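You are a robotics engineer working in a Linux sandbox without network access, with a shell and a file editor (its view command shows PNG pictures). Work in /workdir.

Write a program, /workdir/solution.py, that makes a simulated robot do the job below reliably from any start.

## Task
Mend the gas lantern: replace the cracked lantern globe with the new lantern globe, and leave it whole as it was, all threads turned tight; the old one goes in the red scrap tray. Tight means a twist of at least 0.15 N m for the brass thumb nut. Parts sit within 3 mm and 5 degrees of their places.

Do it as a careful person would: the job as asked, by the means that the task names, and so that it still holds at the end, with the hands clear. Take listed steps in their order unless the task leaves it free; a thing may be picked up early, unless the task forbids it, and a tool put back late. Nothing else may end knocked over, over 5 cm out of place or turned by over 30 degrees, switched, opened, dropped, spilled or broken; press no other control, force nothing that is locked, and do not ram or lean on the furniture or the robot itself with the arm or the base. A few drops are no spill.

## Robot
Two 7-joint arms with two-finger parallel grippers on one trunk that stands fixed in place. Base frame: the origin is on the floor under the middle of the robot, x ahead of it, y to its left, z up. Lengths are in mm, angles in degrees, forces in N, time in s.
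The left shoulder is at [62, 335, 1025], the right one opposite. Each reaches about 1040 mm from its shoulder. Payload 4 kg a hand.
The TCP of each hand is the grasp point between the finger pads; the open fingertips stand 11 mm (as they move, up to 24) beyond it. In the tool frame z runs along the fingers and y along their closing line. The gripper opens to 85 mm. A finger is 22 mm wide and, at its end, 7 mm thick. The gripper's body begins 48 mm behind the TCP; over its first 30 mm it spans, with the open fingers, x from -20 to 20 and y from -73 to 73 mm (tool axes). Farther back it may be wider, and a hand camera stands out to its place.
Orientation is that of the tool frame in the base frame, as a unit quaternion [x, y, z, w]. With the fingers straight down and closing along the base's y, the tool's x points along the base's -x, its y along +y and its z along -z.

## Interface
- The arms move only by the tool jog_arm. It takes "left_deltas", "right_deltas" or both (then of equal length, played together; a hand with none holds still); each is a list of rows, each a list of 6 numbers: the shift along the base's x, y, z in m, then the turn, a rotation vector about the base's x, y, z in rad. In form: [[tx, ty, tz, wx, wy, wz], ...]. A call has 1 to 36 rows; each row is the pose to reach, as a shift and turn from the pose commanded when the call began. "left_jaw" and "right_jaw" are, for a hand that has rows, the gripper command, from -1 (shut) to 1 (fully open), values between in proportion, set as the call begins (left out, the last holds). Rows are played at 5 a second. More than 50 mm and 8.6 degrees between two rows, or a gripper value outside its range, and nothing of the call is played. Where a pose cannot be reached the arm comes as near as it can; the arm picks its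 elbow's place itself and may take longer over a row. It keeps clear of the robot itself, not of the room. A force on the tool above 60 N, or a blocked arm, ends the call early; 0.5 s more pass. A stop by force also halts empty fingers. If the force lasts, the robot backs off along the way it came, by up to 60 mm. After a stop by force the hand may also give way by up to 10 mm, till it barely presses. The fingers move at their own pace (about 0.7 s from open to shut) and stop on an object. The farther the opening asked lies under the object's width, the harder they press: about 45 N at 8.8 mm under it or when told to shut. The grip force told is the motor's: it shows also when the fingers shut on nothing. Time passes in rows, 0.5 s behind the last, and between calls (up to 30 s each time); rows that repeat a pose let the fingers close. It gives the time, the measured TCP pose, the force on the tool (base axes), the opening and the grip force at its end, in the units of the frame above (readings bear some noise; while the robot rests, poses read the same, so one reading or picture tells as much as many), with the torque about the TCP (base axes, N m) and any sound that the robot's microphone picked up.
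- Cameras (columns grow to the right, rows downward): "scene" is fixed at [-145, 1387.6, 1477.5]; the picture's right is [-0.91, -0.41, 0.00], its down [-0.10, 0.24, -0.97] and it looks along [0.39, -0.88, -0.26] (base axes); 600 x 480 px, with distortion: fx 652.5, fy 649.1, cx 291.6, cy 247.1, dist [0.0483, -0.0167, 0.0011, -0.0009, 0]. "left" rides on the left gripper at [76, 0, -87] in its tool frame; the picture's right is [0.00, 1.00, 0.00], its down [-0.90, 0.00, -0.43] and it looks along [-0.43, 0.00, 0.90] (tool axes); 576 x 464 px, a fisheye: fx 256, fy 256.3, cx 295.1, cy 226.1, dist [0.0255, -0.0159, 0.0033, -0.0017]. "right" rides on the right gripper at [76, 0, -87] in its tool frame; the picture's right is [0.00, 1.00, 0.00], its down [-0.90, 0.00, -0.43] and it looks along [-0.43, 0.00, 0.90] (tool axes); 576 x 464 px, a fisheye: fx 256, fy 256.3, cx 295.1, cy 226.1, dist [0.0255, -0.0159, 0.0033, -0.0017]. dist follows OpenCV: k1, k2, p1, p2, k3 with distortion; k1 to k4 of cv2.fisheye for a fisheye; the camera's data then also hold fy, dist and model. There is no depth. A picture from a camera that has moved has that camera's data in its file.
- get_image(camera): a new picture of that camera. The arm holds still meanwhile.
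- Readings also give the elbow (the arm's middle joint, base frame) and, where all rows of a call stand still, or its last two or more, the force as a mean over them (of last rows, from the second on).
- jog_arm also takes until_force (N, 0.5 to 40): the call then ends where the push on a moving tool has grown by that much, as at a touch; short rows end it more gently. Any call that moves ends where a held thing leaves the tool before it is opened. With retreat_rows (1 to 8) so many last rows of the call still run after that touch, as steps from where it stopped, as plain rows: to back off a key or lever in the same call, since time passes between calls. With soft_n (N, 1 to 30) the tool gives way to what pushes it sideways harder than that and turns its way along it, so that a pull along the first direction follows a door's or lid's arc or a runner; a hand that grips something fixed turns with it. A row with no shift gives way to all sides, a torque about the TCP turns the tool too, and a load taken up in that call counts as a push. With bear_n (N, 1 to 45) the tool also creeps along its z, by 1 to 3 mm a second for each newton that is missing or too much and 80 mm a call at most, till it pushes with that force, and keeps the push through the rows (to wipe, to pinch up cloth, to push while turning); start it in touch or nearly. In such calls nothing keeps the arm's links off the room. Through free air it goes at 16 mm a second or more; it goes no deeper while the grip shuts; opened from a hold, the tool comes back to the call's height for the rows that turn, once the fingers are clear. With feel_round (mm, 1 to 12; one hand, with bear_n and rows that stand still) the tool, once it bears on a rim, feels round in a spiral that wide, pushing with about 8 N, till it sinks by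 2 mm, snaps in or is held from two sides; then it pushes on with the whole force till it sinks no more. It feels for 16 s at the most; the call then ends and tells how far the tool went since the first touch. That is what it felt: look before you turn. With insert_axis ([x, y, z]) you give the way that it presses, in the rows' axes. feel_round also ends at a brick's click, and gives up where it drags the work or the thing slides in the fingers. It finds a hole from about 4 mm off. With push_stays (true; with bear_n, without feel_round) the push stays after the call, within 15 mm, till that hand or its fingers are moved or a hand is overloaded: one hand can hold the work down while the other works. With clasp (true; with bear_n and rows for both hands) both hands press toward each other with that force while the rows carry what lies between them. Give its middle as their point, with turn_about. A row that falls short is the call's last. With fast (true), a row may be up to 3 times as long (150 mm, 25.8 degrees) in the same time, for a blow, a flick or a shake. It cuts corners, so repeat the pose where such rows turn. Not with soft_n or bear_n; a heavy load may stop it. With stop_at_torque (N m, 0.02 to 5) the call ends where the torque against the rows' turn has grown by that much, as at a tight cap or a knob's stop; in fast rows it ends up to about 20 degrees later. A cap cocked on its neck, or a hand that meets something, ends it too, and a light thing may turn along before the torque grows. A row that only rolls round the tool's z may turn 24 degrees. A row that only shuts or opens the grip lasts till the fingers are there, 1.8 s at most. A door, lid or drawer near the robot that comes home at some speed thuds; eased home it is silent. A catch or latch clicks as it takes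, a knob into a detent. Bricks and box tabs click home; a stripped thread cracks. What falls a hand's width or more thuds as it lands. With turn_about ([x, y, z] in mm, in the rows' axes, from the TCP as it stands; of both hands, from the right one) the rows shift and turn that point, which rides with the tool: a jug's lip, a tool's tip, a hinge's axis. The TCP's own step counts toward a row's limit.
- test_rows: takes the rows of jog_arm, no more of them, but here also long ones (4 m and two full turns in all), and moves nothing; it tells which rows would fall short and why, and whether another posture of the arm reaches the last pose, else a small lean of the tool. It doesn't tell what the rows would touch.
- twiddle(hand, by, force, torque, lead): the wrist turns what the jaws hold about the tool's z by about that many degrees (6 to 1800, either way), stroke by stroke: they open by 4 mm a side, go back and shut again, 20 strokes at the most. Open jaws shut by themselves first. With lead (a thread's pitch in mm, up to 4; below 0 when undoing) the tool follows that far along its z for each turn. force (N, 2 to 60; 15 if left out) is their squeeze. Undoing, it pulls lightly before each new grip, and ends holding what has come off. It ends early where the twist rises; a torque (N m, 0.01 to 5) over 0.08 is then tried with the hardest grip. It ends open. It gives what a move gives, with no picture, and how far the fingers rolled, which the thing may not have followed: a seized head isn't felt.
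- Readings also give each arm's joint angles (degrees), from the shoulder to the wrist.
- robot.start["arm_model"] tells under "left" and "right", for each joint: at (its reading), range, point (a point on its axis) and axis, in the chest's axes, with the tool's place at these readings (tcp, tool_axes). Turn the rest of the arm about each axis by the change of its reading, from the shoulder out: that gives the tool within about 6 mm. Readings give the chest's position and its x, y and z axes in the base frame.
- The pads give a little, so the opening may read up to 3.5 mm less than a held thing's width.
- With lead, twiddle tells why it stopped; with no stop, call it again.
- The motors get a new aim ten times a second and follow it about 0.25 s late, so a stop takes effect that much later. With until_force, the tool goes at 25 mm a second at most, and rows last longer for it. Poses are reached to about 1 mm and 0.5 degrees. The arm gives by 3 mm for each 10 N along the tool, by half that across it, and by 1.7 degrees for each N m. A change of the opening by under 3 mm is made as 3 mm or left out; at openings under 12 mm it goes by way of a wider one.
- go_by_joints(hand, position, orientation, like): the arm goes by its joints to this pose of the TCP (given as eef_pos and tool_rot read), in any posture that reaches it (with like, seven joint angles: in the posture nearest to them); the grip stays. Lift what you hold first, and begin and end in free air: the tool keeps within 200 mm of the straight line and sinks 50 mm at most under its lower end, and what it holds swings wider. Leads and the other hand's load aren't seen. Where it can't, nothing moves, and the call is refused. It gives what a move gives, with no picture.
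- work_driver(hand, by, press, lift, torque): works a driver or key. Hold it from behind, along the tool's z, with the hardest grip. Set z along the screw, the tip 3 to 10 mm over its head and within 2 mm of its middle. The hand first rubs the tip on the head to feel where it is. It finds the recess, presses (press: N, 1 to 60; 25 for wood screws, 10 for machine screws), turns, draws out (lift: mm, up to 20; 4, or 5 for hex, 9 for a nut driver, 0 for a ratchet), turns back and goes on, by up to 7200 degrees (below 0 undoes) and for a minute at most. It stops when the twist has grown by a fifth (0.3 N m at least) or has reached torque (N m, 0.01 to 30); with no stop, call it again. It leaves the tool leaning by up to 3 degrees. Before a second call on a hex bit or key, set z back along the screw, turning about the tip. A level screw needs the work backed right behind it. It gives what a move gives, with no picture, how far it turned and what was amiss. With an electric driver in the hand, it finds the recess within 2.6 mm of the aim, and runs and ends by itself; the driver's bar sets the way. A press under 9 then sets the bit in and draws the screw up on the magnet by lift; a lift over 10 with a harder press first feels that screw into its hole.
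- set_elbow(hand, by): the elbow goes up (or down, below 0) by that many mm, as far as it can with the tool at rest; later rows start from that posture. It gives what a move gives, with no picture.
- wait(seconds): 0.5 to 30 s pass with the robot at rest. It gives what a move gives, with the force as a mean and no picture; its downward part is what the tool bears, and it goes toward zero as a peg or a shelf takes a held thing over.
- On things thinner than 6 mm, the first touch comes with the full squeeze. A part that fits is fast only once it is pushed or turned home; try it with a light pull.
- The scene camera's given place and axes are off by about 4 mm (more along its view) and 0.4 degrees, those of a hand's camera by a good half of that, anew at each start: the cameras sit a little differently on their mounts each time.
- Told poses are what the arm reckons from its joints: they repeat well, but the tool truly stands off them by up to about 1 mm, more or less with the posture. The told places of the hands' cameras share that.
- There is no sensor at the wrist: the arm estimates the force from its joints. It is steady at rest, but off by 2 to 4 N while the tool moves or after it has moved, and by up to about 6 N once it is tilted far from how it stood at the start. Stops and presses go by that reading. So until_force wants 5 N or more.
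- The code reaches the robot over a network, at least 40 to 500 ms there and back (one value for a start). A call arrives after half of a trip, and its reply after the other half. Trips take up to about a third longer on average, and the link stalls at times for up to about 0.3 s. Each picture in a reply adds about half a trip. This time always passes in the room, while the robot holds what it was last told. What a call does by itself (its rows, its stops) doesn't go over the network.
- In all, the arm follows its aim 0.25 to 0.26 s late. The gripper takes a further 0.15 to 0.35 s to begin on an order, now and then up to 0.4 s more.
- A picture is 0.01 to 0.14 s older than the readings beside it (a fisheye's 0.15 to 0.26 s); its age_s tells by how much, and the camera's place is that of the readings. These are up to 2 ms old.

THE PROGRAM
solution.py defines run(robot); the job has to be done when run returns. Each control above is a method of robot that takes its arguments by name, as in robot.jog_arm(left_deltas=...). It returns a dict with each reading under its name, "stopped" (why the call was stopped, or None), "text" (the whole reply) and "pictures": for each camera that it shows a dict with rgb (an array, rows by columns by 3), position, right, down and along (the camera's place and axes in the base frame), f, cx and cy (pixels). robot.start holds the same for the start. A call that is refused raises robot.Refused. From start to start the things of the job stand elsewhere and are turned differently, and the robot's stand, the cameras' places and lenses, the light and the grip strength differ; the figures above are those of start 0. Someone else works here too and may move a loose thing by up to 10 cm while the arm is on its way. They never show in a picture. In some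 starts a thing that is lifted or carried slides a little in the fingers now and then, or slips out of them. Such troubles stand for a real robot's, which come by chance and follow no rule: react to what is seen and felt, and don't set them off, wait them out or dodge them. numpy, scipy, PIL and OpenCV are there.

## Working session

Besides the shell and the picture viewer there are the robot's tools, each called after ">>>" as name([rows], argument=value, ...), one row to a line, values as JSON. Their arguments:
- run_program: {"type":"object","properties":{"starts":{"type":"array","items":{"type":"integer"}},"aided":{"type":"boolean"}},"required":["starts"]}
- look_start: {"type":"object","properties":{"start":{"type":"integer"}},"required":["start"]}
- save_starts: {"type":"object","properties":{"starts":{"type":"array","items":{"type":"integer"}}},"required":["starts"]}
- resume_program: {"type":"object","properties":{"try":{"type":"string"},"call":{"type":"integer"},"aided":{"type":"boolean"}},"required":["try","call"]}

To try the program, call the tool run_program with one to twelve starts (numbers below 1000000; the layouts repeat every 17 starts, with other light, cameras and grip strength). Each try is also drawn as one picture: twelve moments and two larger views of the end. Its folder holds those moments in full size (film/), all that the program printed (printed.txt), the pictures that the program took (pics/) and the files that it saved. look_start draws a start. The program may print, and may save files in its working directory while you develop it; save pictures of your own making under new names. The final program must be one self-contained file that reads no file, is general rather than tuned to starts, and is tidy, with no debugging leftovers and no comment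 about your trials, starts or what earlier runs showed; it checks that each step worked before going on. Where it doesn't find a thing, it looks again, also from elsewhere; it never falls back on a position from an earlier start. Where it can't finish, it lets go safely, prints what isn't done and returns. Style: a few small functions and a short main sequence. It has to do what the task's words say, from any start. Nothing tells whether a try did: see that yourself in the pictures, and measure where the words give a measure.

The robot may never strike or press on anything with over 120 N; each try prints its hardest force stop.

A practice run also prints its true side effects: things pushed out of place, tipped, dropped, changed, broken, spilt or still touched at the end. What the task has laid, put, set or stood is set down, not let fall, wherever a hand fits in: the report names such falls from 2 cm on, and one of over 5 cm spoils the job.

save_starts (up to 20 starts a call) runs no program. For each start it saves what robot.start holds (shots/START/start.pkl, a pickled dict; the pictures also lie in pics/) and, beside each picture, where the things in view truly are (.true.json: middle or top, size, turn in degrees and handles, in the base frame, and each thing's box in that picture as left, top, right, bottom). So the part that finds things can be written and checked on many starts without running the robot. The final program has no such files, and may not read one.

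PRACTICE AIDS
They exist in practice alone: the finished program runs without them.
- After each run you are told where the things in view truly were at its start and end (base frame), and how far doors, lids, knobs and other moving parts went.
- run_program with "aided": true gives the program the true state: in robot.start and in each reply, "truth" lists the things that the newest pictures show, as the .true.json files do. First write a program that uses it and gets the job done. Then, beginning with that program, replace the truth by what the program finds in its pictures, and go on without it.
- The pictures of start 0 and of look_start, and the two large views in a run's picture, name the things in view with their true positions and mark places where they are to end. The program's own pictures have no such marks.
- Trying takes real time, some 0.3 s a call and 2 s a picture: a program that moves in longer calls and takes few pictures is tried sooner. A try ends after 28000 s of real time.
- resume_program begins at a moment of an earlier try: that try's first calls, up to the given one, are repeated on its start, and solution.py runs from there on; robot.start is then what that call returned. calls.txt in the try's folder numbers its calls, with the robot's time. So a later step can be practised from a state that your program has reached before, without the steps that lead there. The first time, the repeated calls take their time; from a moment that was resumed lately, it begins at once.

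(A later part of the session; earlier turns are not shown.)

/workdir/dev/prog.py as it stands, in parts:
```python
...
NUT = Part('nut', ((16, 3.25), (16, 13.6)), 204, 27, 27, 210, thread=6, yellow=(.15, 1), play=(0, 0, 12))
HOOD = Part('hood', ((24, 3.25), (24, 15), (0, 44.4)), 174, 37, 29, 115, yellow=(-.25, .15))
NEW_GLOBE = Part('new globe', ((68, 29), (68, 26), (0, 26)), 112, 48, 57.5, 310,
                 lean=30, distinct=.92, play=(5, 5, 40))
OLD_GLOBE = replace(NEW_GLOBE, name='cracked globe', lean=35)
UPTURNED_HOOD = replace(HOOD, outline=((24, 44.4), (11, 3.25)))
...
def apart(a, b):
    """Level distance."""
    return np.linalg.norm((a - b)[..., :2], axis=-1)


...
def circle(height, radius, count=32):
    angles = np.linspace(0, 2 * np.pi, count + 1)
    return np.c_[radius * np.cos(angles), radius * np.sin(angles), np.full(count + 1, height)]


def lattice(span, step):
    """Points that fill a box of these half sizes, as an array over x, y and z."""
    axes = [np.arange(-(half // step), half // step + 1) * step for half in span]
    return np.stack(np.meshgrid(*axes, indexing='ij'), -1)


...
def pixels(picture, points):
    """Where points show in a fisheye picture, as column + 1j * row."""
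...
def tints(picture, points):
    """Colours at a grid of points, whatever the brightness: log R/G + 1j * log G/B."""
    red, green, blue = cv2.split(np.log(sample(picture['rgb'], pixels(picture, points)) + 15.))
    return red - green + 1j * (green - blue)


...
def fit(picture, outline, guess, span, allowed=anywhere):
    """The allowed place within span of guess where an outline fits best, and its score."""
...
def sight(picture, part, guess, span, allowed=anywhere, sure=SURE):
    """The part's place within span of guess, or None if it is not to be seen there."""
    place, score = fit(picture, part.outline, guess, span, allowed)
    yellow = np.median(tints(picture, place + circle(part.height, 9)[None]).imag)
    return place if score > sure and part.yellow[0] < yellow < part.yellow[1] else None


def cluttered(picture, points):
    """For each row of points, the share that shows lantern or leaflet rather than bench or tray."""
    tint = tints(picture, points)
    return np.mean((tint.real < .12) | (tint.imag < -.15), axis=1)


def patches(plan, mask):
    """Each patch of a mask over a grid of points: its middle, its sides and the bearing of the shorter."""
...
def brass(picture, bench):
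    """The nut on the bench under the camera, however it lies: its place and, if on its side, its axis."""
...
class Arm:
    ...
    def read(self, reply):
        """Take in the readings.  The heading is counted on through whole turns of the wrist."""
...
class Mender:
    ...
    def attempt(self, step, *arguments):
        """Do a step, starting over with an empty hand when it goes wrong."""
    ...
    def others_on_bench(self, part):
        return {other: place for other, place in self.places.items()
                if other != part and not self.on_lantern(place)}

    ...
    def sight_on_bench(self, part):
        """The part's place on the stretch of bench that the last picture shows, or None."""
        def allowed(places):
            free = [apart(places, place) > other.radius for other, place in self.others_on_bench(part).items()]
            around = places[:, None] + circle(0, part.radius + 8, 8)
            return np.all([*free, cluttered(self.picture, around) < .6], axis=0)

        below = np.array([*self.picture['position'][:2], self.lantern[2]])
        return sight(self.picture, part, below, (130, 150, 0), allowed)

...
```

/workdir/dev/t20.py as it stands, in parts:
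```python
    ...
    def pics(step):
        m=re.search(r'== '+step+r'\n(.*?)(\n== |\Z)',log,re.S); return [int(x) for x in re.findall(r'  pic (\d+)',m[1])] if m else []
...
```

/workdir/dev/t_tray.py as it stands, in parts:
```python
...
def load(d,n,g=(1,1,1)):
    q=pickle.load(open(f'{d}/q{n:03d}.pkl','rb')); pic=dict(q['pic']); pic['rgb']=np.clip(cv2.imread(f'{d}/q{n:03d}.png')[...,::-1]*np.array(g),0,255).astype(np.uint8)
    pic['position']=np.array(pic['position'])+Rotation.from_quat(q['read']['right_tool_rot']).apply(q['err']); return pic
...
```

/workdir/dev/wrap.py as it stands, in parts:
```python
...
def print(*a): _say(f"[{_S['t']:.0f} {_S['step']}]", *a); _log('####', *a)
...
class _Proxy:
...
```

```bash
cd /workdir; for s in 6004 6005; do echo -n "$s: "; awk '{print $4}' runs/060_start$s/calls.txt | uniq -c | awk '$1>14 || $2=="twiddle"{printf "%s x%s; ",$2,$1}'; echo; done
python3 - <<'EOF'
import sys,glob,json; sys.path.insert(0,'dev')
from prog import *
np.set_printoptions(suppress=True,precision=1)
d='runs/060_start6002'
fs=sorted(glob.glob(d+'/pics/*_right.png'))[1:]
calls=[l.split()[:2] for l in open(d+'/calls.txt') if 'get_image' in l]
ims=[]
for n,f in enumerate(fs,1):
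    if not 44<=n<=53: continue
    j=json.load(open(f[:-4]+'.json')); im=cv2.imread(f)
    pic={k:np.array(v) if isinstance(v,list) else v for k,v in j.items()}; pic['rgb']=im[...,::-1].copy()
    if 'f' not in pic: pic['f']=pic['fx']
    p,s=fit(pic,NEW_GLOBE.outline,np.array([*pic['position'][:2],859.5]),(130,150,0))
    print(n,calls[n-1],pic['position'],p[:2],round(float(s),2))
    if n in (45,49,50,51): ims.append(cv2.resize(im,None,fx=.75,fy=.75))
cv2.imwrite('dev/v.png',np.hstack(ims))
EOF
```

```text
6004: jog_arm x54; jog_arm x39; twiddle x2; 
6005: jog_arm x54; twiddle x5; 
44 ['205', '410.7'] [ 528.8 -249.  1061.2] [ 508.4 -258.5] 1.19
45 ['209', '418.5'] [ 528.  -249.1 1022.1] [ 508.6 -259. ] 1.22
46 ['216', '429.1'] [ 508.3   51.7 1214.1] [516.5 -50.6] 0.67
47 ['218', '432.2'] [ 507.9 -258.9 1215.9] [ 512.7 -156.4] 0.84
48 ['220', '434.3'] [ 509.5 -267.8 1215.3] [ 512.5 -156.5] 0.83
49 ['222', '436.8'] [ 489.3 -168.2 1214.7] [ 512.2 -156.2] 1.12
50 ['224', '439.2'] [ 509.1  -58.3 1214.8] [ 511.3 -154.9] 0.96
51 ['226', '442.0'] [ 438.7   50.2 1215.6] [502.1 -51. ] 0.7
52 ['228', '445.0'] [ 510.3  161.3 1241.8] [532.5 272.5] 0.93
53 ['230', '447.6'] [ 508.6  271.6 1240.5] [531.7 270.5] 1.08
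```

View /workdir/dev/v.png

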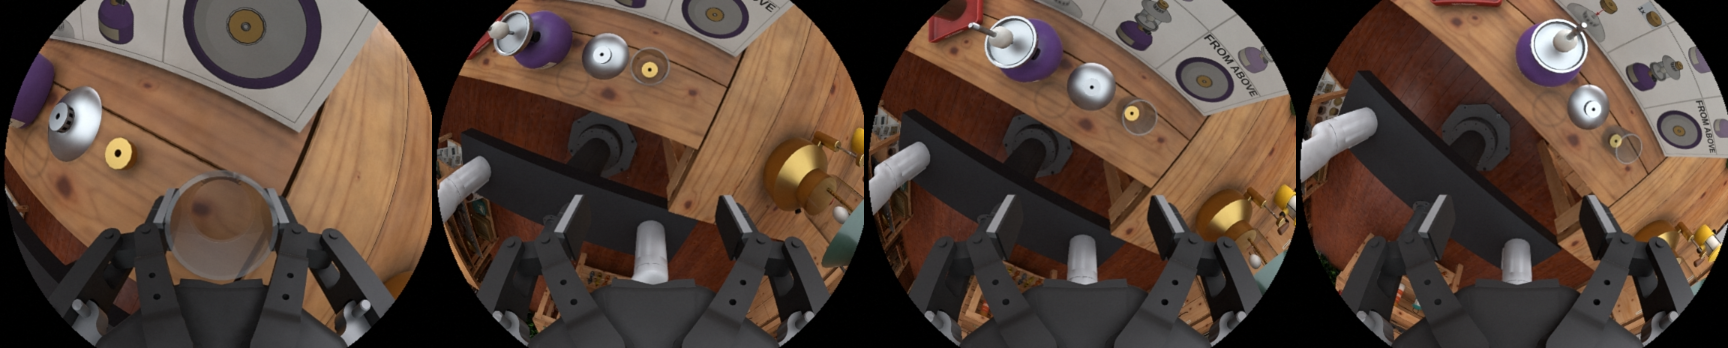

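```bash
cd /workdir; python3 - <<'EOF'
p='dev/prog.py'; s=open(p).read()
old='''        """The part's place on the stretch of bench that the last picture shows, or None."""
        def allowed(places):
            free = [apart(places, place) > other.radius for other, place in self.others_on_bench(part).items()]
'''
new='''        """The part's place on the bench in the last picture, or None.  It may have fallen over a smaller part."""
        def allowed(places):
            free = [apart(places, place) > other.radius
                    for other, place in self.others_on_bench(part).items() if other.radius >= part.radius]
'''
assert old in s
open(p,'w').write(s.replace(old,new))
EOF
awk 'length>120' dev/prog.py
cat > dev/t_excl.py <<'EOF'
# does dropping the smaller parts' exclusion bring false sightings?  pictures of the bench with all three parts parked
import sys; sys.path.insert(0,'dev')
from t_tray import *
from multiprocessing import Pool
def one(d):
    seen={}; n=0; pics=[]; step=''
    for l in open(d+'/log.txt',errors='ignore'):
        if l.startswith('=='): step=l[3:].strip()
        m=re.match(r'\s+pic (\d+)',l)
        if m: n=int(m[1])
        m=re.match(r'\s+sight ([a-z ]+) \(130, 150, 0\) \[(.*?)\]',l)
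        if m and step.startswith(('seat','screw')): pics.append((step,m[1],n,np.array(m[2].split(),float)))
    if 'Mishap' in open(d+'/log.txt',errors='ignore').read(): return []
    P={w:p for _,w,_,p in pics}; out=[]
    for step,what,n,_ in pics:
        pic=load(d,n); below=np.array([*pic['position'][:2],859.5])
        for part in (NEW_GLOBE,HOOD,UPTURNED_HOOD):
            def allowed(places):
                free=[apart(places,P['hood'])>HOOD.radius] if part==NEW_GLOBE and what!='nut' else []
                return np.all([*free,cluttered(pic,places[:,None]+circle(0,part.radius+8,8))<.6],axis=0)
            p=sight(pic,part,below,(130,150,0),allowed)
            at=None if p is None else min(P,key=lambda k:apart(P[k],p)) if min(apart(q,p) for q in P.values())<15 else 'elsewhere'
            out.append((step,part.name+('*' if part is UPTURNED_HOOD else ''),at))
    return out
if __name__=='__main__':
    from collections import Counter
    ds=[d for d in sorted(glob.glob('runs/041_start*')+glob.glob('runs/05[01]_start*')) if os.path.exists(d+'/log.txt')]
    with Pool(4) as pool: c=Counter(x for r in pool.map(one,ds) for x in r)
    for k in sorted(c,key=str): print(k,c[k])
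EOF
OMP_NUM_THREADS=1 timeout 560 python3 dev/t_excl.py; sed -n 212,217p runs/060_start6002/calls.txt | tr '\n' ';'
```

```text
('screw_on_nut', 'hood', None) 46
('screw_on_nut', 'hood*', None) 46
('screw_on_nut', 'new globe', None) 46
('seat hood', 'hood', 'hood') 23
('seat hood', 'hood*', 'hood') 22
('seat hood', 'hood*', None) 1
('seat hood', 'new globe', None) 23
('seat new globe', 'hood', None) 23
('seat new globe', 'hood*', None) 23
('seat new globe', 'new globe', 'new globe') 23
212 423.1 s jog_arm;213 425.2 s jog_arm;214 427.1 s jog_arm;215 428.9 s jog_arm;216 429.1 s get_image;217 432.0 s jog_arm;
```

```bash
cd /workdir; cat > dev/exp15.py <<'EOF'

def run(robot):
    p = _Proxy(robot); m = Mender.__new__(Mender); _S['m'] = m
    m.robot = p; m.left, m.right = Arm(p, 'left'), Arm(p, 'right'); m.camera_error = np.zeros(3); m.in_hand = np.zeros(3); m.blocked = []
    m.lantern = np.array([508.,52,859.5]); m.tray = np.array([532.,266,864])
    m.places = {NUT: np.array([507.,-157,859.5]), HOOD: np.array([506.,-72,859.5]), NEW_GLOBE: np.array([508.,-259,859.5]), OLD_GLOBE: np.array([529.,268,864])}
    for step in ((m.seat, NEW_GLOBE), (m.seat, HOOD), (m.screw_on_nut,), (m.withdraw,)):
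        print(m.attempt(*step))
EOF
cat dev/prog.py dev/wrap.py dev/exp15.py > solution.py
```

```text
(no output)
```

>>> resume_program(try="060_start6002", call=215)

```text
start 6002: the program ran to its end; ended at 848 s after 199 calls; force stops 0; side effects: none; picture: runs/061_start6002/film.png
truly, at the start (base frame, mm): new lantern globe middle [532.0, -86.0, 894.0], turned 141.0 degrees; lantern hood middle [505.0, 50.0, 1046.0], turned -90.0 degrees; brass thumb nut middle [505.0, 50.0, 1066.0], turned -90.0 degrees; cracked lantern globe middle [505.0, 50.0, 1006.0], turned -90.0 degrees; red scrap tray top [532.0, 266.0, 864.0], turned -55.0 degrees; purple gas lantern middle [505.0, 50.0, 964.0], turned -90.0 degrees; lantern leaflet middle [694.0, -80.0, 993.0], turned -90.0 degrees; red scrap tray middle [532.0, 266.0, 872.0], turned -55.0 degrees
truly, at the end (base frame, mm): new lantern globe middle [510.0, 55.0, 1006.0], turned 114.0 degrees; lantern hood middle [510.0, 54.0, 1046.0], turned -91.0 degrees; brass thumb nut middle [510.0, 55.0, 1066.0], turned 118.0 degrees; cracked lantern globe middle [529.0, 268.0, 898.0], turned -93.0 degrees; red scrap tray top [532.0, 266.0, 864.0], turned -55.0 degrees; purple gas lantern middle [510.0, 55.0, 964.0], turned -89.0 degrees; red scrap tray middle [532.0, 266.0, 872.0], turned -55.0 degrees; lantern leaflet middle [694.0, -80.0, 993.0], turned -90.0 degrees
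truly, parts that move: roti press handle turns from 0 (shut) to 80 (open) degrees: -0 at the start, -0 to -0 on the way, -0 at the end; pressure lamp air pump slides from 0 (shut) to 35 (open) mm: -0 at the start, -0 to -0 on the way, -0 at the end; pressure lamp spark button slides from 0 (shut) to 4 (open) mm: -0 at the start, -0 to -0 on the way, -0 at the end; pressure lamp fuel valve turns from 0 (shut) to 120 (open) degrees: 0 at the start, 0 to 0 on the way, 0 at the end; coconut press plate slides from 0 (shut) to 122 (open) mm: 0 at the start, 0 to 0 on the way, 0 at the end
[476 seat new globe] True
[508 seat hood] MISS 11.9
[522 seat hood] True
[548 screw_on_nut ] TCP [  -0.2 -212.6   48.5]
[548 screw_on_nut ] Mishap: the nut slipped out.
[839 screw_on_nut ] True
[848 withdraw ] True
```

```bash
cd /workdir; cp dev/prog.py solution.py; cp dev/prog.py dev/final_062.py; python3 -c "import solution"; md5sum solution.py
```

```text
b5dd8b739464fa8ccc52f5d4c9263aec  solution.py
```

>>> run_program(starts=[6013,6014,6015,6016,6017,6018,6019,6020,6021,6022,6023,6024])

```text
start 6013: the program ran to its end; ended at 717 s after 358 calls; force stops 0; side effects: none; picture: runs/062_start6013/film.png
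truly, at the start (base frame, mm): new lantern globe middle [508.0, -160.0, 894.0], turned -101.0 degrees; lantern hood middle [505.0, -50.0, 1046.0], turned -90.0 degrees; brass thumb nut middle [505.0, -50.0, 1066.0], turned -90.0 degrees; cracked lantern globe middle [505.0, -50.0, 1006.0], turned -90.0 degrees; red scrap tray top [593.0, 121.0, 864.0], turned -85.0 degrees; purple gas lantern middle [505.0, -50.0, 964.0], turned -90.0 degrees; red scrap tray middle [593.0, 121.0, 872.0], turned -85.0 degrees; lantern leaflet middle [694.0, -180.0, 993.0], turned -90.0 degrees
truly, at the end (base frame, mm): new lantern globe middle [503.0, -49.0, 1006.0], turned -93.0 degrees; lantern hood middle [504.0, -50.0, 1046.0], turned -85.0 degrees; brass thumb nut middle [504.0, -50.0, 1066.0], turned 80.0 degrees; cracked lantern globe middle [590.0, 123.0, 898.0], turned -93.0 degrees; red scrap tray top [593.0, 121.0, 864.0], turned -85.0 degrees; purple gas lantern middle [504.0, -50.0, 964.0], turned -90.0 degrees; lantern leaflet middle [694.0, -180.0, 993.0], turned -90.0 degrees
truly, parts that move: roti press handle turns from 0 (shut) to 80 (open) degrees: -0 at the start, -0 to -0 on the way, -0 at the end; pressure lamp air pump slides from 0 (shut) to 35 (open) mm: -0 at the start, -0 to -0 on the way, -0 at the end; pressure lamp spark button slides from 0 (shut) to 4 (open) mm: -0 at the start, -0 to -0 on the way, -0 at the end; coconut press plate slides from 0 (shut) to 122 (open) mm: 0 at the start, 0 to 0 on the way, 0 at the end; pressure lamp fuel valve turns from 0 (shut) to 120 (open) degrees: 0 at the start, 0 to 0 on the way, 0 at the end
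Mishap: the new globe is no longer where it was.

start 6014: the program ran to its end; ended at 688 s after 347 calls; force stops 0; side effects: none; picture: runs/062_start6014/film.png
truly, at the start (base frame, mm): new lantern globe middle [497.0, -207.0, 894.0], turned -3.0 degrees; lantern hood middle [505.0, -50.0, 1046.0], turned -90.0 degrees; brass thumb nut middle [505.0, -50.0, 1066.0], turned -90.0 degrees; cracked lantern globe middle [505.0, -50.0, 1006.0], turned -90.0 degrees; red scrap tray top [600.0, 125.0, 864.0], turned -91.0 degrees; purple gas lantern middle [505.0, -50.0, 964.0], turned -90.0 degrees; red scrap tray middle [600.0, 125.0, 872.0], turned -91.0 degrees; lantern leaflet middle [694.0, -180.0, 993.0], turned -90.0 degrees
truly, at the end (base frame, mm): new lantern globe middle [504.0, -50.0, 1006.0], turned -5.0 degrees; lantern hood middle [506.0, -50.0, 1046.0], turned -102.0 degrees; brass thumb nut middle [505.0, -50.0, 1066.0], turned 66.0 degrees; cracked lantern globe middle [597.0, 127.0, 898.0], turned -90.0 degrees; red scrap tray top [600.0, 125.0, 864.0], turned -91.0 degrees; purple gas lantern middle [505.0, -50.0, 964.0], turned -90.0 degrees; lantern leaflet middle [694.0, -180.0, 993.0], turned -90.0 degrees
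truly, parts that move: roti press handle turns from 0 (shut) to 80 (open) degrees: -0 at the start, -0 to -0 on the way, -0 at the end; pressure lamp air pump slides from 0 (shut) to 35 (open) mm: -0 at the start, -0 to -0 on the way, -0 at the end; pressure lamp spark button slides from 0 (shut) to 4 (open) mm: -0 at the start, -0 to -0 on the way, -0 at the end; coconut press plate slides from 0 (shut) to 122 (open) mm: 0 at the start, 0 to 0 on the way, 0 at the end; pressure lamp fuel valve turns from 0 (shut) to 120 (open) degrees: 0 at the start, 0 to 0 on the way, 0 at the end

start 6015: the program ran to its end; ended at 724 s after 347 calls; force stops 0; side effects: none; picture: runs/062_start6015/film.png
truly, at the start (base frame, mm): new lantern globe middle [526.0, -131.0, 894.0], turned -166.0 degrees; lantern hood middle [505.0, 0.0, 1046.0], turned -90.0 degrees; brass thumb nut middle [505.0, 0.0, 1066.0], turned -90.0 degrees; cracked lantern globe middle [505.0, 0.0, 1006.0], turned -90.0 degrees; red scrap tray top [603.0, 183.0, 864.0], turned -82.0 degrees; purple gas lantern middle [505.0, 0.0, 964.0], turned -90.0 degrees; red scrap tray middle [603.0, 183.0, 872.0], turned -82.0 degrees; lantern leaflet middle [692.0, -134.0, 993.0], turned -90.0 degrees
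truly, at the end (base frame, mm): new lantern globe middle [504.0, 0.0, 1006.0], turned -167.0 degrees; lantern hood middle [504.0, 0.0, 1046.0], turned -100.0 degrees; brass thumb nut middle [504.0, 0.0, 1066.0], turned 82.0 degrees; cracked lantern globe middle [600.0, 184.0, 898.0], turned -91.0 degrees; red scrap tray top [603.0, 183.0, 864.0], turned -82.0 degrees; purple gas lantern middle [504.0, 0.0, 964.0], turned -91.0 degrees; lantern leaflet middle [692.0, -134.0, 993.0], turned -90.0 degrees
truly, parts that move: roti press handle turns from 0 (shut) to 80 (open) degrees: -0 at the start, -0 to -0 on the way, -0 at the end; pressure lamp air pump slides from 0 (shut) to 35 (open) mm: -0 at the start, -0 to -0 on the way, -0 at the end; pressure lamp spark button slides from 0 (shut) to 4 (open) mm: -0 at the start, -0 to -0 on the way, -0 at the end; pressure lamp fuel valve turns from 0 (shut) to 120 (open) degrees: 0 at the start, 0 to 0 on the way, 0 at the end; coconut press plate slides from 0 (shut) to 122 (open) mm: 0 at the start, 0 to 0 on the way, 0 at the end

start 6016: the program ran to its end; ended at 677 s after 347 calls; force stops 0; side effects: none; picture: runs/062_start6016/film.png
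truly, at the start (base frame, mm): new lantern globe middle [543.0, -119.0, 894.0], turned -150.0 degrees; lantern hood middle [555.0, 0.0, 1046.0], turned -90.0 degrees; brass thumb nut middle [555.0, 0.0, 1066.0], turned -90.0 degrees; cracked lantern globe middle [555.0, 0.0, 1006.0], turned -90.0 degrees; red scrap tray top [534.0, 160.0, 864.0], turned -93.0 degrees; purple gas lantern middle [555.0, 0.0, 964.0], turned -90.0 degrees; red scrap tray middle [534.0, 160.0, 872.0], turned -93.0 degrees
truly, at the end (base frame, mm): new lantern globe middle [555.0, 0.0, 1006.0], turned -146.0 degrees; lantern hood middle [555.0, 0.0, 1046.0], turned -99.0 degrees; brass thumb nut middle [554.0, 0.0, 1066.0], turned 97.0 degrees; cracked lantern globe middle [535.0, 161.0, 898.0], turned -90.0 degrees; red scrap tray top [534.0, 160.0, 864.0], turned -93.0 degrees; purple gas lantern middle [554.0, 0.0, 964.0], turned -90.0 degrees; lantern leaflet middle [739.0, -133.0, 993.0], turned -92.0 degrees; red scrap tray middle [534.0, 160.0, 872.0], turned -93.0 degrees
truly, parts that move: roti press handle turns from 0 (shut) to 80 (open) degrees: -0 at the start, -0 to -0 on the way, -0 at the end; pressure lamp air pump slides from 0 (shut) to 35 (open) mm: -0 at the start, -0 to -0 on the way, -0 at the end; pressure lamp spark button slides from 0 (shut) to 4 (open) mm: -0 at the start, -0 to -0 on the way, -0 at the end; pressure lamp fuel valve turns from 0 (shut) to 120 (open) degrees: 0 at the start, 0 to 0 on the way, 0 at the end

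start 6017: the program ran to its end; ended at 740 s after 359 calls; force stops 0; side effects: none; picture: runs/062_start6017/film.png
truly, at the start (base frame, mm): new lantern globe middle [476.0, -181.0, 894.0], turned 26.0 degrees; lantern hood middle [505.0, -50.0, 1046.0], turned -90.0 degrees; brass thumb nut middle [505.0, -50.0, 1066.0], turned -90.0 degrees; cracked lantern globe middle [505.0, -50.0, 1006.0], turned -90.0 degrees; red scrap tray top [558.0, 159.0, 864.0], turned -112.0 degrees; purple gas lantern middle [505.0, -50.0, 964.0], turned -90.0 degrees; red scrap tray middle [558.0, 159.0, 872.0], turned -112.0 degrees; lantern leaflet middle [694.0, -180.0, 993.0], turned -90.0 degrees
truly, at the end (base frame, mm): new lantern globe middle [504.0, -49.0, 1006.0], turned 26.0 degrees; lantern hood middle [503.0, -50.0, 1046.0], turned -84.0 degrees; brass thumb nut middle [504.0, -49.0, 1066.0], turned 97.0 degrees; cracked lantern globe middle [556.0, 160.0, 898.0], turned -90.0 degrees; red scrap tray top [558.0, 159.0, 864.0], turned -112.0 degrees; purple gas lantern middle [504.0, -49.0, 965.0], turned -91.0 degrees; lantern leaflet middle [694.0, -180.0, 993.0], turned -90.0 degrees
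truly, parts that move: roti press handle turns from 0 (shut) to 80 (open) degrees: -0 at the start, -0 to -0 on the way, -0 at the end; pressure lamp air pump slides from 0 (shut) to 35 (open) mm: -0 at the start, -0 to -0 on the way, -0 at the end; pressure lamp spark button slides from 0 (shut) to 4 (open) mm: -0 at the start, -0 to -0 on the way, -0 at the end; coconut press plate slides from 0 (shut) to 122 (open) mm: 0 at the start, 0 to 0 on the way, 0 at the end; pressure lamp fuel valve turns from 0 (shut) to 120 (open) degrees: 0 at the start, 0 to 0 on the way, 0 at the end
Mishap: the hood is no longer where it was.

start 6018: the program ran to its end; ended at 685 s after 347 calls; force stops 0; side effects: none; picture: runs/062_start6018/film.png
truly, at the start (base frame, mm): new lantern globe middle [477.0, -134.0, 894.0], turned -145.0 degrees; lantern hood middle [505.0, 0.0, 1046.0], turned -90.0 degrees; brass thumb nut middle [505.0, 0.0, 1066.0], turned -90.0 degrees; cracked lantern globe middle [505.0, 0.0, 1006.0], turned -90.0 degrees; red scrap tray top [596.0, 181.0, 864.0], turned -101.0 degrees; purple gas lantern middle [505.0, 0.0, 964.0], turned -90.0 degrees; red scrap tray middle [596.0, 181.0, 872.0], turned -101.0 degrees; lantern leaflet middle [694.0, -130.0, 993.0], turned -90.0 degrees
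truly, at the end (base frame, mm): new lantern globe middle [507.0, 1.0, 1006.0], turned -145.0 degrees; lantern hood middle [507.0, 1.0, 1046.0], turned -95.0 degrees; brass thumb nut middle [507.0, 2.0, 1066.0], turned 97.0 degrees; cracked lantern globe middle [591.0, 185.0, 898.0], turned -90.0 degrees; red scrap tray top [596.0, 181.0, 864.0], turned -101.0 degrees; purple gas lantern middle [507.0, 2.0, 964.0], turned -89.0 degrees; lantern leaflet middle [694.0, -130.0, 993.0], turned -90.0 degrees
truly, parts that move: roti press handle turns from 0 (shut) to 80 (open) degrees: -0 at the start, -0 to -0 on the way, -0 at the end; pressure lamp air pump slides from 0 (shut) to 35 (open) mm: -0 at the start, -0 to -0 on the way, -0 at the end; pressure lamp spark button slides from 0 (shut) to 4 (open) mm: -0 at the start, -0 to -0 on the way, -0 at the end; pressure lamp fuel valve turns from 0 (shut) to 120 (open) degrees: 0 at the start, 0 to 0 on the way, 0 at the end; coconut press plate slides from 0 (shut) to 122 (open) mm: 0 at the start, 0 to 0 on the way, 0 at the end; coconut press screw wheel turns from 0 (shut) to 360 (open) degrees: 0 at the start, 0 to 0 on the way, 0 at the end

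start 6019: the program ran to its end; ended at 640 s after 366 calls; force stops 0; side effects: none; picture: runs/062_start6019/film.png
truly, at the start (base frame, mm): new lantern globe middle [532.0, -86.0, 894.0], turned 141.0 degrees; lantern hood middle [505.0, 50.0, 1046.0], turned -90.0 degrees; brass thumb nut middle [505.0, 50.0, 1066.0], turned -90.0 degrees; cracked lantern globe middle [505.0, 50.0, 1006.0], turned -90.0 degrees; red scrap tray top [532.0, 266.0, 864.0], turned -55.0 degrees; purple gas lantern middle [505.0, 50.0, 964.0], turned -90.0 degrees; lantern leaflet middle [694.0, -80.0, 993.0], turned -90.0 degrees; red scrap tray middle [532.0, 266.0, 872.0], turned -55.0 degrees
truly, at the end (base frame, mm): new lantern globe middle [504.0, 50.0, 1006.0], turned 141.0 degrees; lantern hood middle [504.0, 49.0, 1046.0], turned -91.0 degrees; brass thumb nut middle [559.0, 11.0, 872.0], turned -44.0 degrees; cracked lantern globe middle [530.0, 268.0, 898.0], turned -94.0 degrees; red scrap tray top [532.0, 266.0, 864.0], turned -55.0 degrees; purple gas lantern middle [504.0, 50.0, 964.0], turned -90.0 degrees; red scrap tray middle [532.0, 266.0, 872.0], turned -55.0 degrees; lantern leaflet middle [694.0, -80.0, 993.0], turned -90.0 degrees
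truly, parts that move: roti press handle turns from 0 (shut) to 80 (open) degrees: -0 at the start, -0 to -0 on the way, -0 at the end; pressure lamp air pump slides from 0 (shut) to 35 (open) mm: -0 at the start, -0 to -0 on the way, -0 at the end; pressure lamp spark button slides from 0 (shut) to 4 (open) mm: -0 at the start, -0 to -0 on the way, -0 at the end; pressure lamp fuel valve turns from 0 (shut) to 120 (open) degrees: 0 at the start, 0 to 0 on the way, 0 at the end; coconut press plate slides from 0 (shut) to 122 (open) mm: 0 at the start, 0 to 0 on the way, 0 at the end
Mishap: the fingers missed the nut.
Mishap: the nut slipped out.
Mishap: the nut was not found.
Mishap: the nut was not found.
Mishap: the nut was not found.
Mishap: the nut was not found.
Not done: screw the nut tight

start 6020: the program ran to its end; ended at 728 s after 353 calls; force stops 0; side effects: none; picture: runs/062_start6020/film.png
truly, at the start (base frame, mm): new lantern globe middle [557.0, -166.0, 894.0], turned -47.0 degrees; lantern hood middle [555.0, 0.0, 1046.0], turned -90.0 degrees; brass thumb nut middle [555.0, 0.0, 1066.0], turned -90.0 degrees; cracked lantern globe middle [555.0, 0.0, 1006.0], turned -90.0 degrees; red scrap tray top [557.0, 232.0, 864.0], turned -77.0 degrees; red scrap tray middle [557.0, 232.0, 872.0], turned -77.0 degrees; purple gas lantern middle [555.0, 0.0, 964.0], turned -90.0 degrees
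truly, at the end (base frame, mm): new lantern globe middle [555.0, 0.0, 1006.0], turned -47.0 degrees; lantern hood middle [555.0, 0.0, 1046.0], turned -84.0 degrees; brass thumb nut middle [555.0, 1.0, 1066.0], turned 78.0 degrees; cracked lantern globe middle [553.0, 235.0, 898.0], turned -90.0 degrees; red scrap tray top [557.0, 232.0, 864.0], turned -77.0 degrees; purple gas lantern middle [555.0, 1.0, 964.0], turned -90.0 degrees; lantern leaflet middle [733.0, -137.0, 993.0], turned -89.0 degrees; red scrap tray middle [557.0, 232.0, 872.0], turned -77.0 degrees
truly, parts that move: roti press handle turns from 0 (shut) to 80 (open) degrees: -0 at the start, -0 to -0 on the way, -0 at the end; pressure lamp air pump slides from 0 (shut) to 35 (open) mm: -0 at the start, -0 to -0 on the way, -0 at the end; pressure lamp spark button slides from 0 (shut) to 4 (open) mm: -0 at the start, -0 to -0 on the way, -0 at the end; pressure lamp fuel valve turns from 0 (shut) to 120 (open) degrees: 0 at the start, 0 to 0 on the way, 0 at the end; coconut press plate slides from 0 (shut) to 122 (open) mm: 0 at the start, 0 to 0 on the way, 0 at the end

start 6021: the program ran to its end; ended at 712 s after 347 calls; force stops 0; side effects: none; picture: runs/062_start6021/film.png
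truly, at the start (base frame, mm): new lantern globe middle [474.0, -146.0, 894.0], turned 155.0 degrees; lantern hood middle [505.0, 0.0, 1046.0], turned -90.0 degrees; brass thumb nut middle [505.0, 0.0, 1066.0], turned -90.0 degrees; cracked lantern globe middle [505.0, 0.0, 1006.0], turned -90.0 degrees; red scrap tray top [566.0, 223.0, 864.0], turned -107.0 degrees; purple gas lantern middle [505.0, 0.0, 964.0], turned -90.0 degrees; red scrap tray middle [566.0, 223.0, 872.0], turned -107.0 degrees; lantern leaflet middle [694.0, -130.0, 993.0], turned -90.0 degrees
truly, at the end (base frame, mm): new lantern globe middle [504.0, -1.0, 1006.0], turned 154.0 degrees; lantern hood middle [504.0, -1.0, 1046.0], turned -80.0 degrees; brass thumb nut middle [503.0, -1.0, 1066.0], turned 80.0 degrees; cracked lantern globe middle [563.0, 226.0, 898.0], turned -88.0 degrees; red scrap tray top [566.0, 223.0, 864.0], turned -107.0 degrees; purple gas lantern middle [503.0, -1.0, 964.0], turned -91.0 degrees; lantern leaflet middle [694.0, -130.0, 993.0], turned -90.0 degrees; red scrap tray middle [566.0, 223.0, 872.0], turned -107.0 degrees
truly, parts that move: roti press handle turns from 0 (shut) to 80 (open) degrees: -0 at the start, -0 to -0 on the way, -0 at the end; pressure lamp air pump slides from 0 (shut) to 35 (open) mm: -0 at the start, -0 to -0 on the way, -0 at the end; pressure lamp spark button slides from 0 (shut) to 4 (open) mm: -0 at the start, -0 to -0 on the way, -0 at the end; pressure lamp fuel valve turns from 0 (shut) to 120 (open) degrees: 0 at the start, 0 to 0 on the way, 0 at the end; coconut press plate slides from 0 (shut) to 122 (open) mm: 0 at the start, 0 to 0 on the way, 0 at the end

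start 6022: the program ran to its end; ended at 662 s after 347 calls; force stops 0; side effects: none; picture: runs/062_start6022/film.png
truly, at the start (base frame, mm): new lantern globe middle [501.0, -188.0, 894.0], turned -16.0 degrees; lantern hood middle [505.0, -50.0, 1046.0], turned -90.0 degrees; brass thumb nut middle [505.0, -50.0, 1066.0], turned -90.0 degrees; cracked lantern globe middle [505.0, -50.0, 1006.0], turned -90.0 degrees; red scrap tray top [604.0, 115.0, 864.0], turned -93.0 degrees; purple gas lantern middle [505.0, -50.0, 964.0], turned -90.0 degrees; red scrap tray middle [604.0, 115.0, 872.0], turned -93.0 degrees
truly, at the end (base frame, mm): new lantern globe middle [497.0, -55.0, 1006.0], turned -18.0 degrees; lantern hood middle [498.0, -55.0, 1046.0], turned -86.0 degrees; brass thumb nut middle [498.0, -55.0, 1066.0], turned 74.0 degrees; cracked lantern globe middle [605.0, 116.0, 898.0], turned -90.0 degrees; red scrap tray top [604.0, 115.0, 864.0], turned -93.0 degrees; purple gas lantern middle [498.0, -55.0, 964.0], turned -92.0 degrees; lantern leaflet middle [694.0, -180.0, 993.0], turned -90.0 degrees
truly, parts that move: roti press handle turns from 0 (shut) to 80 (open) degrees: -0 at the start, -0 to -0 on the way, -0 at the end; pressure lamp air pump slides from 0 (shut) to 35 (open) mm: -0 at the start, -0 to -0 on the way, -0 at the end; pressure lamp spark button slides from 0 (shut) to 4 (open) mm: -0 at the start, -0 to -0 on the way, -0 at the end; coconut press plate slides from 0 (shut) to 122 (open) mm: 0 at the start, 0 to 0 on the way, 0 at the end; pressure lamp fuel valve turns from 0 (shut) to 120 (open) degrees: 0 at the start, 0 to 0 on the way, 0 at the end

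start 6023: the program ran to its end; ended at 926 s after 412 calls; force stops 0; side effects: none; picture: runs/062_start6023/film.png
truly, at the start (base frame, mm): new lantern globe middle [554.0, -237.0, 894.0], turned -109.0 degrees; lantern hood middle [555.0, -50.0, 1046.0], turned -90.0 degrees; brass thumb nut middle [555.0, -50.0, 1066.0], turned -90.0 degrees; cracked lantern globe middle [555.0, -50.0, 1006.0], turned -90.0 degrees; red scrap tray top [640.0, 184.0, 864.0], turned -84.0 degrees; purple gas lantern middle [555.0, -50.0, 964.0], turned -90.0 degrees; red scrap tray middle [640.0, 184.0, 872.0], turned -84.0 degrees
truly, at the end (base frame, mm): new lantern globe middle [553.0, -51.0, 1006.0], turned -109.0 degrees; lantern hood middle [554.0, -51.0, 1046.0], turned -87.0 degrees; brass thumb nut middle [555.0, -50.0, 1066.0], turned 69.0 degrees; cracked lantern globe middle [639.0, 185.0, 898.0], turned -89.0 degrees; red scrap tray top [640.0, 184.0, 864.0], turned -84.0 degrees; purple gas lantern middle [555.0, -50.0, 964.0], turned -90.0 degrees; lantern leaflet middle [744.0, -180.0, 993.0], turned -90.0 degrees
truly, parts that move: roti press handle turns from 0 (shut) to 80 (open) degrees: -0 at the start, -0 to -0 on the way, -0 at the end; pressure lamp air pump slides from 0 (shut) to 35 (open) mm: -0 at the start, -0 to -0 on the way, -0 at the end; pressure lamp spark button slides from 0 (shut) to 4 (open) mm: -0 at the start, -0 to -0 on the way, -0 at the end; coconut press plate slides from 0 (shut) to 122 (open) mm: 0 at the start, 0 to 0 on the way, 0 at the end; pressure lamp fuel valve turns from 0 (shut) to 120 (open) degrees: 0 at the start, 0 to 0 on the way, 0 at the end
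Mishap: the new globe is no longer where it was.
Mishap: the nut slipped out.
Mishap: the right arm was stopped.

start 6024: the program ran to its end; ended at 773 s after 348 calls; force stops 0; side effects: none; picture: runs/062_start6024/film.png
truly, at the start (base frame, mm): new lantern globe middle [560.0, -248.0, 894.0], turned -122.0 degrees; lantern hood middle [555.0, -100.0, 1046.0], turned -90.0 degrees; brass thumb nut middle [555.0, -100.0, 1066.0], turned -90.0 degrees; cracked lantern globe middle [555.0, -100.0, 1006.0], turned -90.0 degrees; red scrap tray top [617.0, 120.0, 864.0], turned -127.0 degrees; purple gas lantern middle [555.0, -100.0, 964.0], turned -90.0 degrees; red scrap tray middle [617.0, 120.0, 872.0], turned -127.0 degrees
truly, at the end (base frame, mm): new lantern globe middle [553.0, -100.0, 1006.0], turned -122.0 degrees; lantern hood middle [553.0, -100.0, 1046.0], turned -90.0 degrees; brass thumb nut middle [553.0, -100.0, 1066.0], turned 80.0 degrees; cracked lantern globe middle [612.0, 124.0, 898.0], turned -91.0 degrees; red scrap tray top [617.0, 120.0, 864.0], turned -127.0 degrees; purple gas lantern middle [553.0, -100.0, 965.0], turned -91.0 degrees; lantern leaflet middle [733.0, -233.0, 993.0], turned -88.0 degrees
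truly, parts that move: roti press handle turns from 0 (shut) to 80 (open) degrees: -0 at the start, -0 to -0 on the way, -0 at the end; pressure lamp air pump slides from 0 (shut) to 35 (open) mm: -0 at the start, -0 to -0 on the way, -0 at the end; pressure lamp spark button slides from 0 (shut) to 4 (open) mm: -0 at the start, -0 to -0 on the way, -0 at the end; coconut press plate slides from 0 (shut) to 122 (open) mm: 0 at the start, 0 to 0 on the way, 0 at the end; pressure lamp fuel valve turns from 0 (shut) to 120 (open) degrees: 0 at the start, 0 to 0 on the way, 0 at the end
```

```bash
cd /workdir; md5sum solution.py dev/final_062.py; python3 - <<'EOF'
import sys,glob,json; sys.path.insert(0,'dev')
from prog import *
np.set_printoptions(suppress=True,precision=1)
d='runs/062_start6019'
fs=sorted(glob.glob(d+'/pics/*_right.png'))[1:]
calls=[l.split()[:2] for l in open(d+'/calls.txt') if 'get_image' in l]
ims=[]; nut=np.array([559,11,872.])
for n,f in enumerate(fs,1):
    if not 60<=n<=73: continue
    j=json.load(open(f[:-4]+'.json')); im=cv2.imread(f)
    pic={k:np.array(v) if isinstance(v,list) else v for k,v in j.items()}; pic['rgb']=im[...,::-1].copy()
    if 'f' not in pic: pic['f']=pic['fx']
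    print(n,calls[n-1][0],pic['position'],brass(pic,859.5))
    if 64<=n<=71:
        at=pixels(pic,nut); c=cv2.resize(cv2.getRectSubPix(im,(100,100),(float(at.real),float(at.imag))),None,fx=2,fy=2); cv2.putText(c,str(n),(3,18),0,.6,(0,255,0),2); ims.append(c)
cv2.imwrite('dev/v.png',np.hstack(ims))
EOF
```

```text
b5dd8b739464fa8ccc52f5d4c9263aec  solution.py
b5dd8b739464fa8ccc52f5d4c9263aec  dev/final_062.py
60 269 [ 501.9   48.9 1215.8] (array([546.9, -71.1, 859.5]), None)
61 271 [ 543.7  -72.  1216.1] (array([546.2, -70. , 859.5]), None)
62 274 [ 569.4 -141.9 1014.5] (array([545.6, -72.3, 859.5]), None)
63 278 [ 570.1 -142.8  973.7] (array([545.7, -73.3, 859.5]), 30.963748931884766)
64 287 [ 502.3   48.  1215. ] None
65 289 [ 493.6 -171.6 1215.6] None
66 291 [ 543.5  -69.6 1216. ] None
67 293 [ 502.5  -61.7 1216.4] None
68 295 [ 482.7 -170.7 1215.4] None
69 297 [ 432.7   50.  1215.9] None
70 299 [ 502.3 -270.2 1215.4] None
71 301 [ 502.6  159.8 1242.5] None
72 303 [ 503.2  268.7 1241.9] None
73 307 [ 501.4   49.5 1217.1] None
```

View /workdir/dev/v.png

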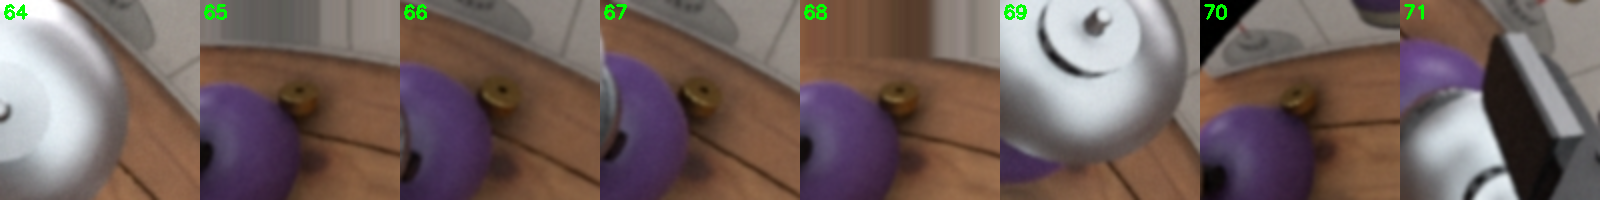

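```bash
cd /workdir; cat > dev/t_brass.py <<'EOF'
import sys,glob,json; sys.path.insert(0,'dev')
from prog import *
np.set_printoptions(suppress=True,precision=2)
def pics(d):
    for n,f in enumerate(sorted(glob.glob(d+'/pics/*_right.png'))[1:],1):
        j=json.load(open(f[:-4]+'.json')); pic={k:np.array(v) if isinstance(v,list) else v for k,v in j.items()}; pic['rgb']=cv2.imread(f)[...,::-1].copy()
        if 'f' not in pic: pic['f']=pic['fx']
        yield n,pic
def explain(picture,bench=859.5,short_min=8):
    plan = np.array([*picture['position'][:2], bench + 13]) + lattice((130, 150, 0), 1)[:, :, 0]
    tint = tints(picture, plan); wood = np.median(tint.imag[tint.real >= np.median(tint.real)]); out=[]
    for middle,(short,long),axis in patches(plan,tint.imag>wood+.11):
        if short<short_min: continue
        top=tints(picture,middle+circle(0,6)[None])
        out.append((middle[:2].round(),round(short),round(long),'re %.2f dim %.2f clut %.2f'%(np.median(top.real),np.median(top.imag)-wood,cluttered(picture,middle+circle(-13,24)[None])[0])))
    return round(float(wood),2),out
if __name__=='__main__':
    for n,pic in pics('runs/062_start6019'):
        if n in (61,65,66,67,68,70): print(n,explain(pic))
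EOF
python3 dev/t_brass.py
```

```text
61 (0.29, [(array([546., -70.]), 27, 30, 're 0.15 dim 0.18 clut 0.00')])
65 (0.29, [(array([ 388., -260.]), 23, 33, 're 0.47 dim 0.14 clut 0.00'), (array([ 401., -296.]), 9, 75, 're 0.35 dim 0.09 clut 0.00')])
66 (0.29, [(array([563.,  11.]), 20, 29, 're 0.26 dim 0.23 clut 0.21')])
67 (0.28, [(array([561.,  12.]), 23, 25, 're 0.27 dim 0.26 clut 0.24'), (array([ 398., -203.]), 14, 18, 're 0.44 dim 0.16 clut 0.00')])
68 (0.28, [(array([ 391., -263.]), 26, 51, 're 0.43 dim 0.15 clut 0.00'), (array([ 397., -294.]), 11, 89, 're 0.35 dim 0.11 clut 0.00')])
70 (0.3, [])
```

```bash
cd /workdir && md5sum solution.py dev/prog.py dev/final_062.py && wc -l solution.py && ls dev | head -100 && ls
```

```text
b5dd8b739464fa8ccc52f5d4c9263aec  solution.py
b5dd8b739464fa8ccc52f5d4c9263aec  dev/prog.py
b5dd8b739464fa8ccc52f5d4c9263aec  dev/final_062.py
822 solution.py
base.py
base2.py
base3.py
cal.pkl
cam.py
data.py
e1.py
e10.py
e11.py
e12.py
e2.py
e3.py
e4.py
e5.py
e6.py
e7.py
e8.py
e9.py
ed.py
exp1.py
exp10.py
exp11.py
exp12.py
exp13.py
exp14.py
exp15.py
exp2.py
exp3.py
exp4.py
exp5.py
exp6.py
exp7.py
exp8.py
exp9.py
final_053.py
final_060.py
final_062.py
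js.sh
lg.py
mont.py
pm.py
probe.py
prog.py
prog_016.py
prog_025.py
prog_033.py
prog_040.py
prog_042.py
prog_050.py
prog_051.py
prog_053.py
q.py
sh.py
st.py
t1.py
t10.py
t11.py
t2.py
t20.py
t21.py
t22.py
t23.py
t24.py
t25.py
t26.py
t3.py
t4.py
t5.py
t6.py
t7.py
t8.py
t9.py
t_brass.py
t_excl.py
t_gauge.py
t_light.py
t_slide.py
t_tint.py
t_tray.py
t_tray2.py
t_tray3.py
t_tray4.py
t_wide.py
tint.pkl
v.png
vis.py
wrap.py
__pycache__
dev
pics
runs
shots
solution.py
start0
tmp
```

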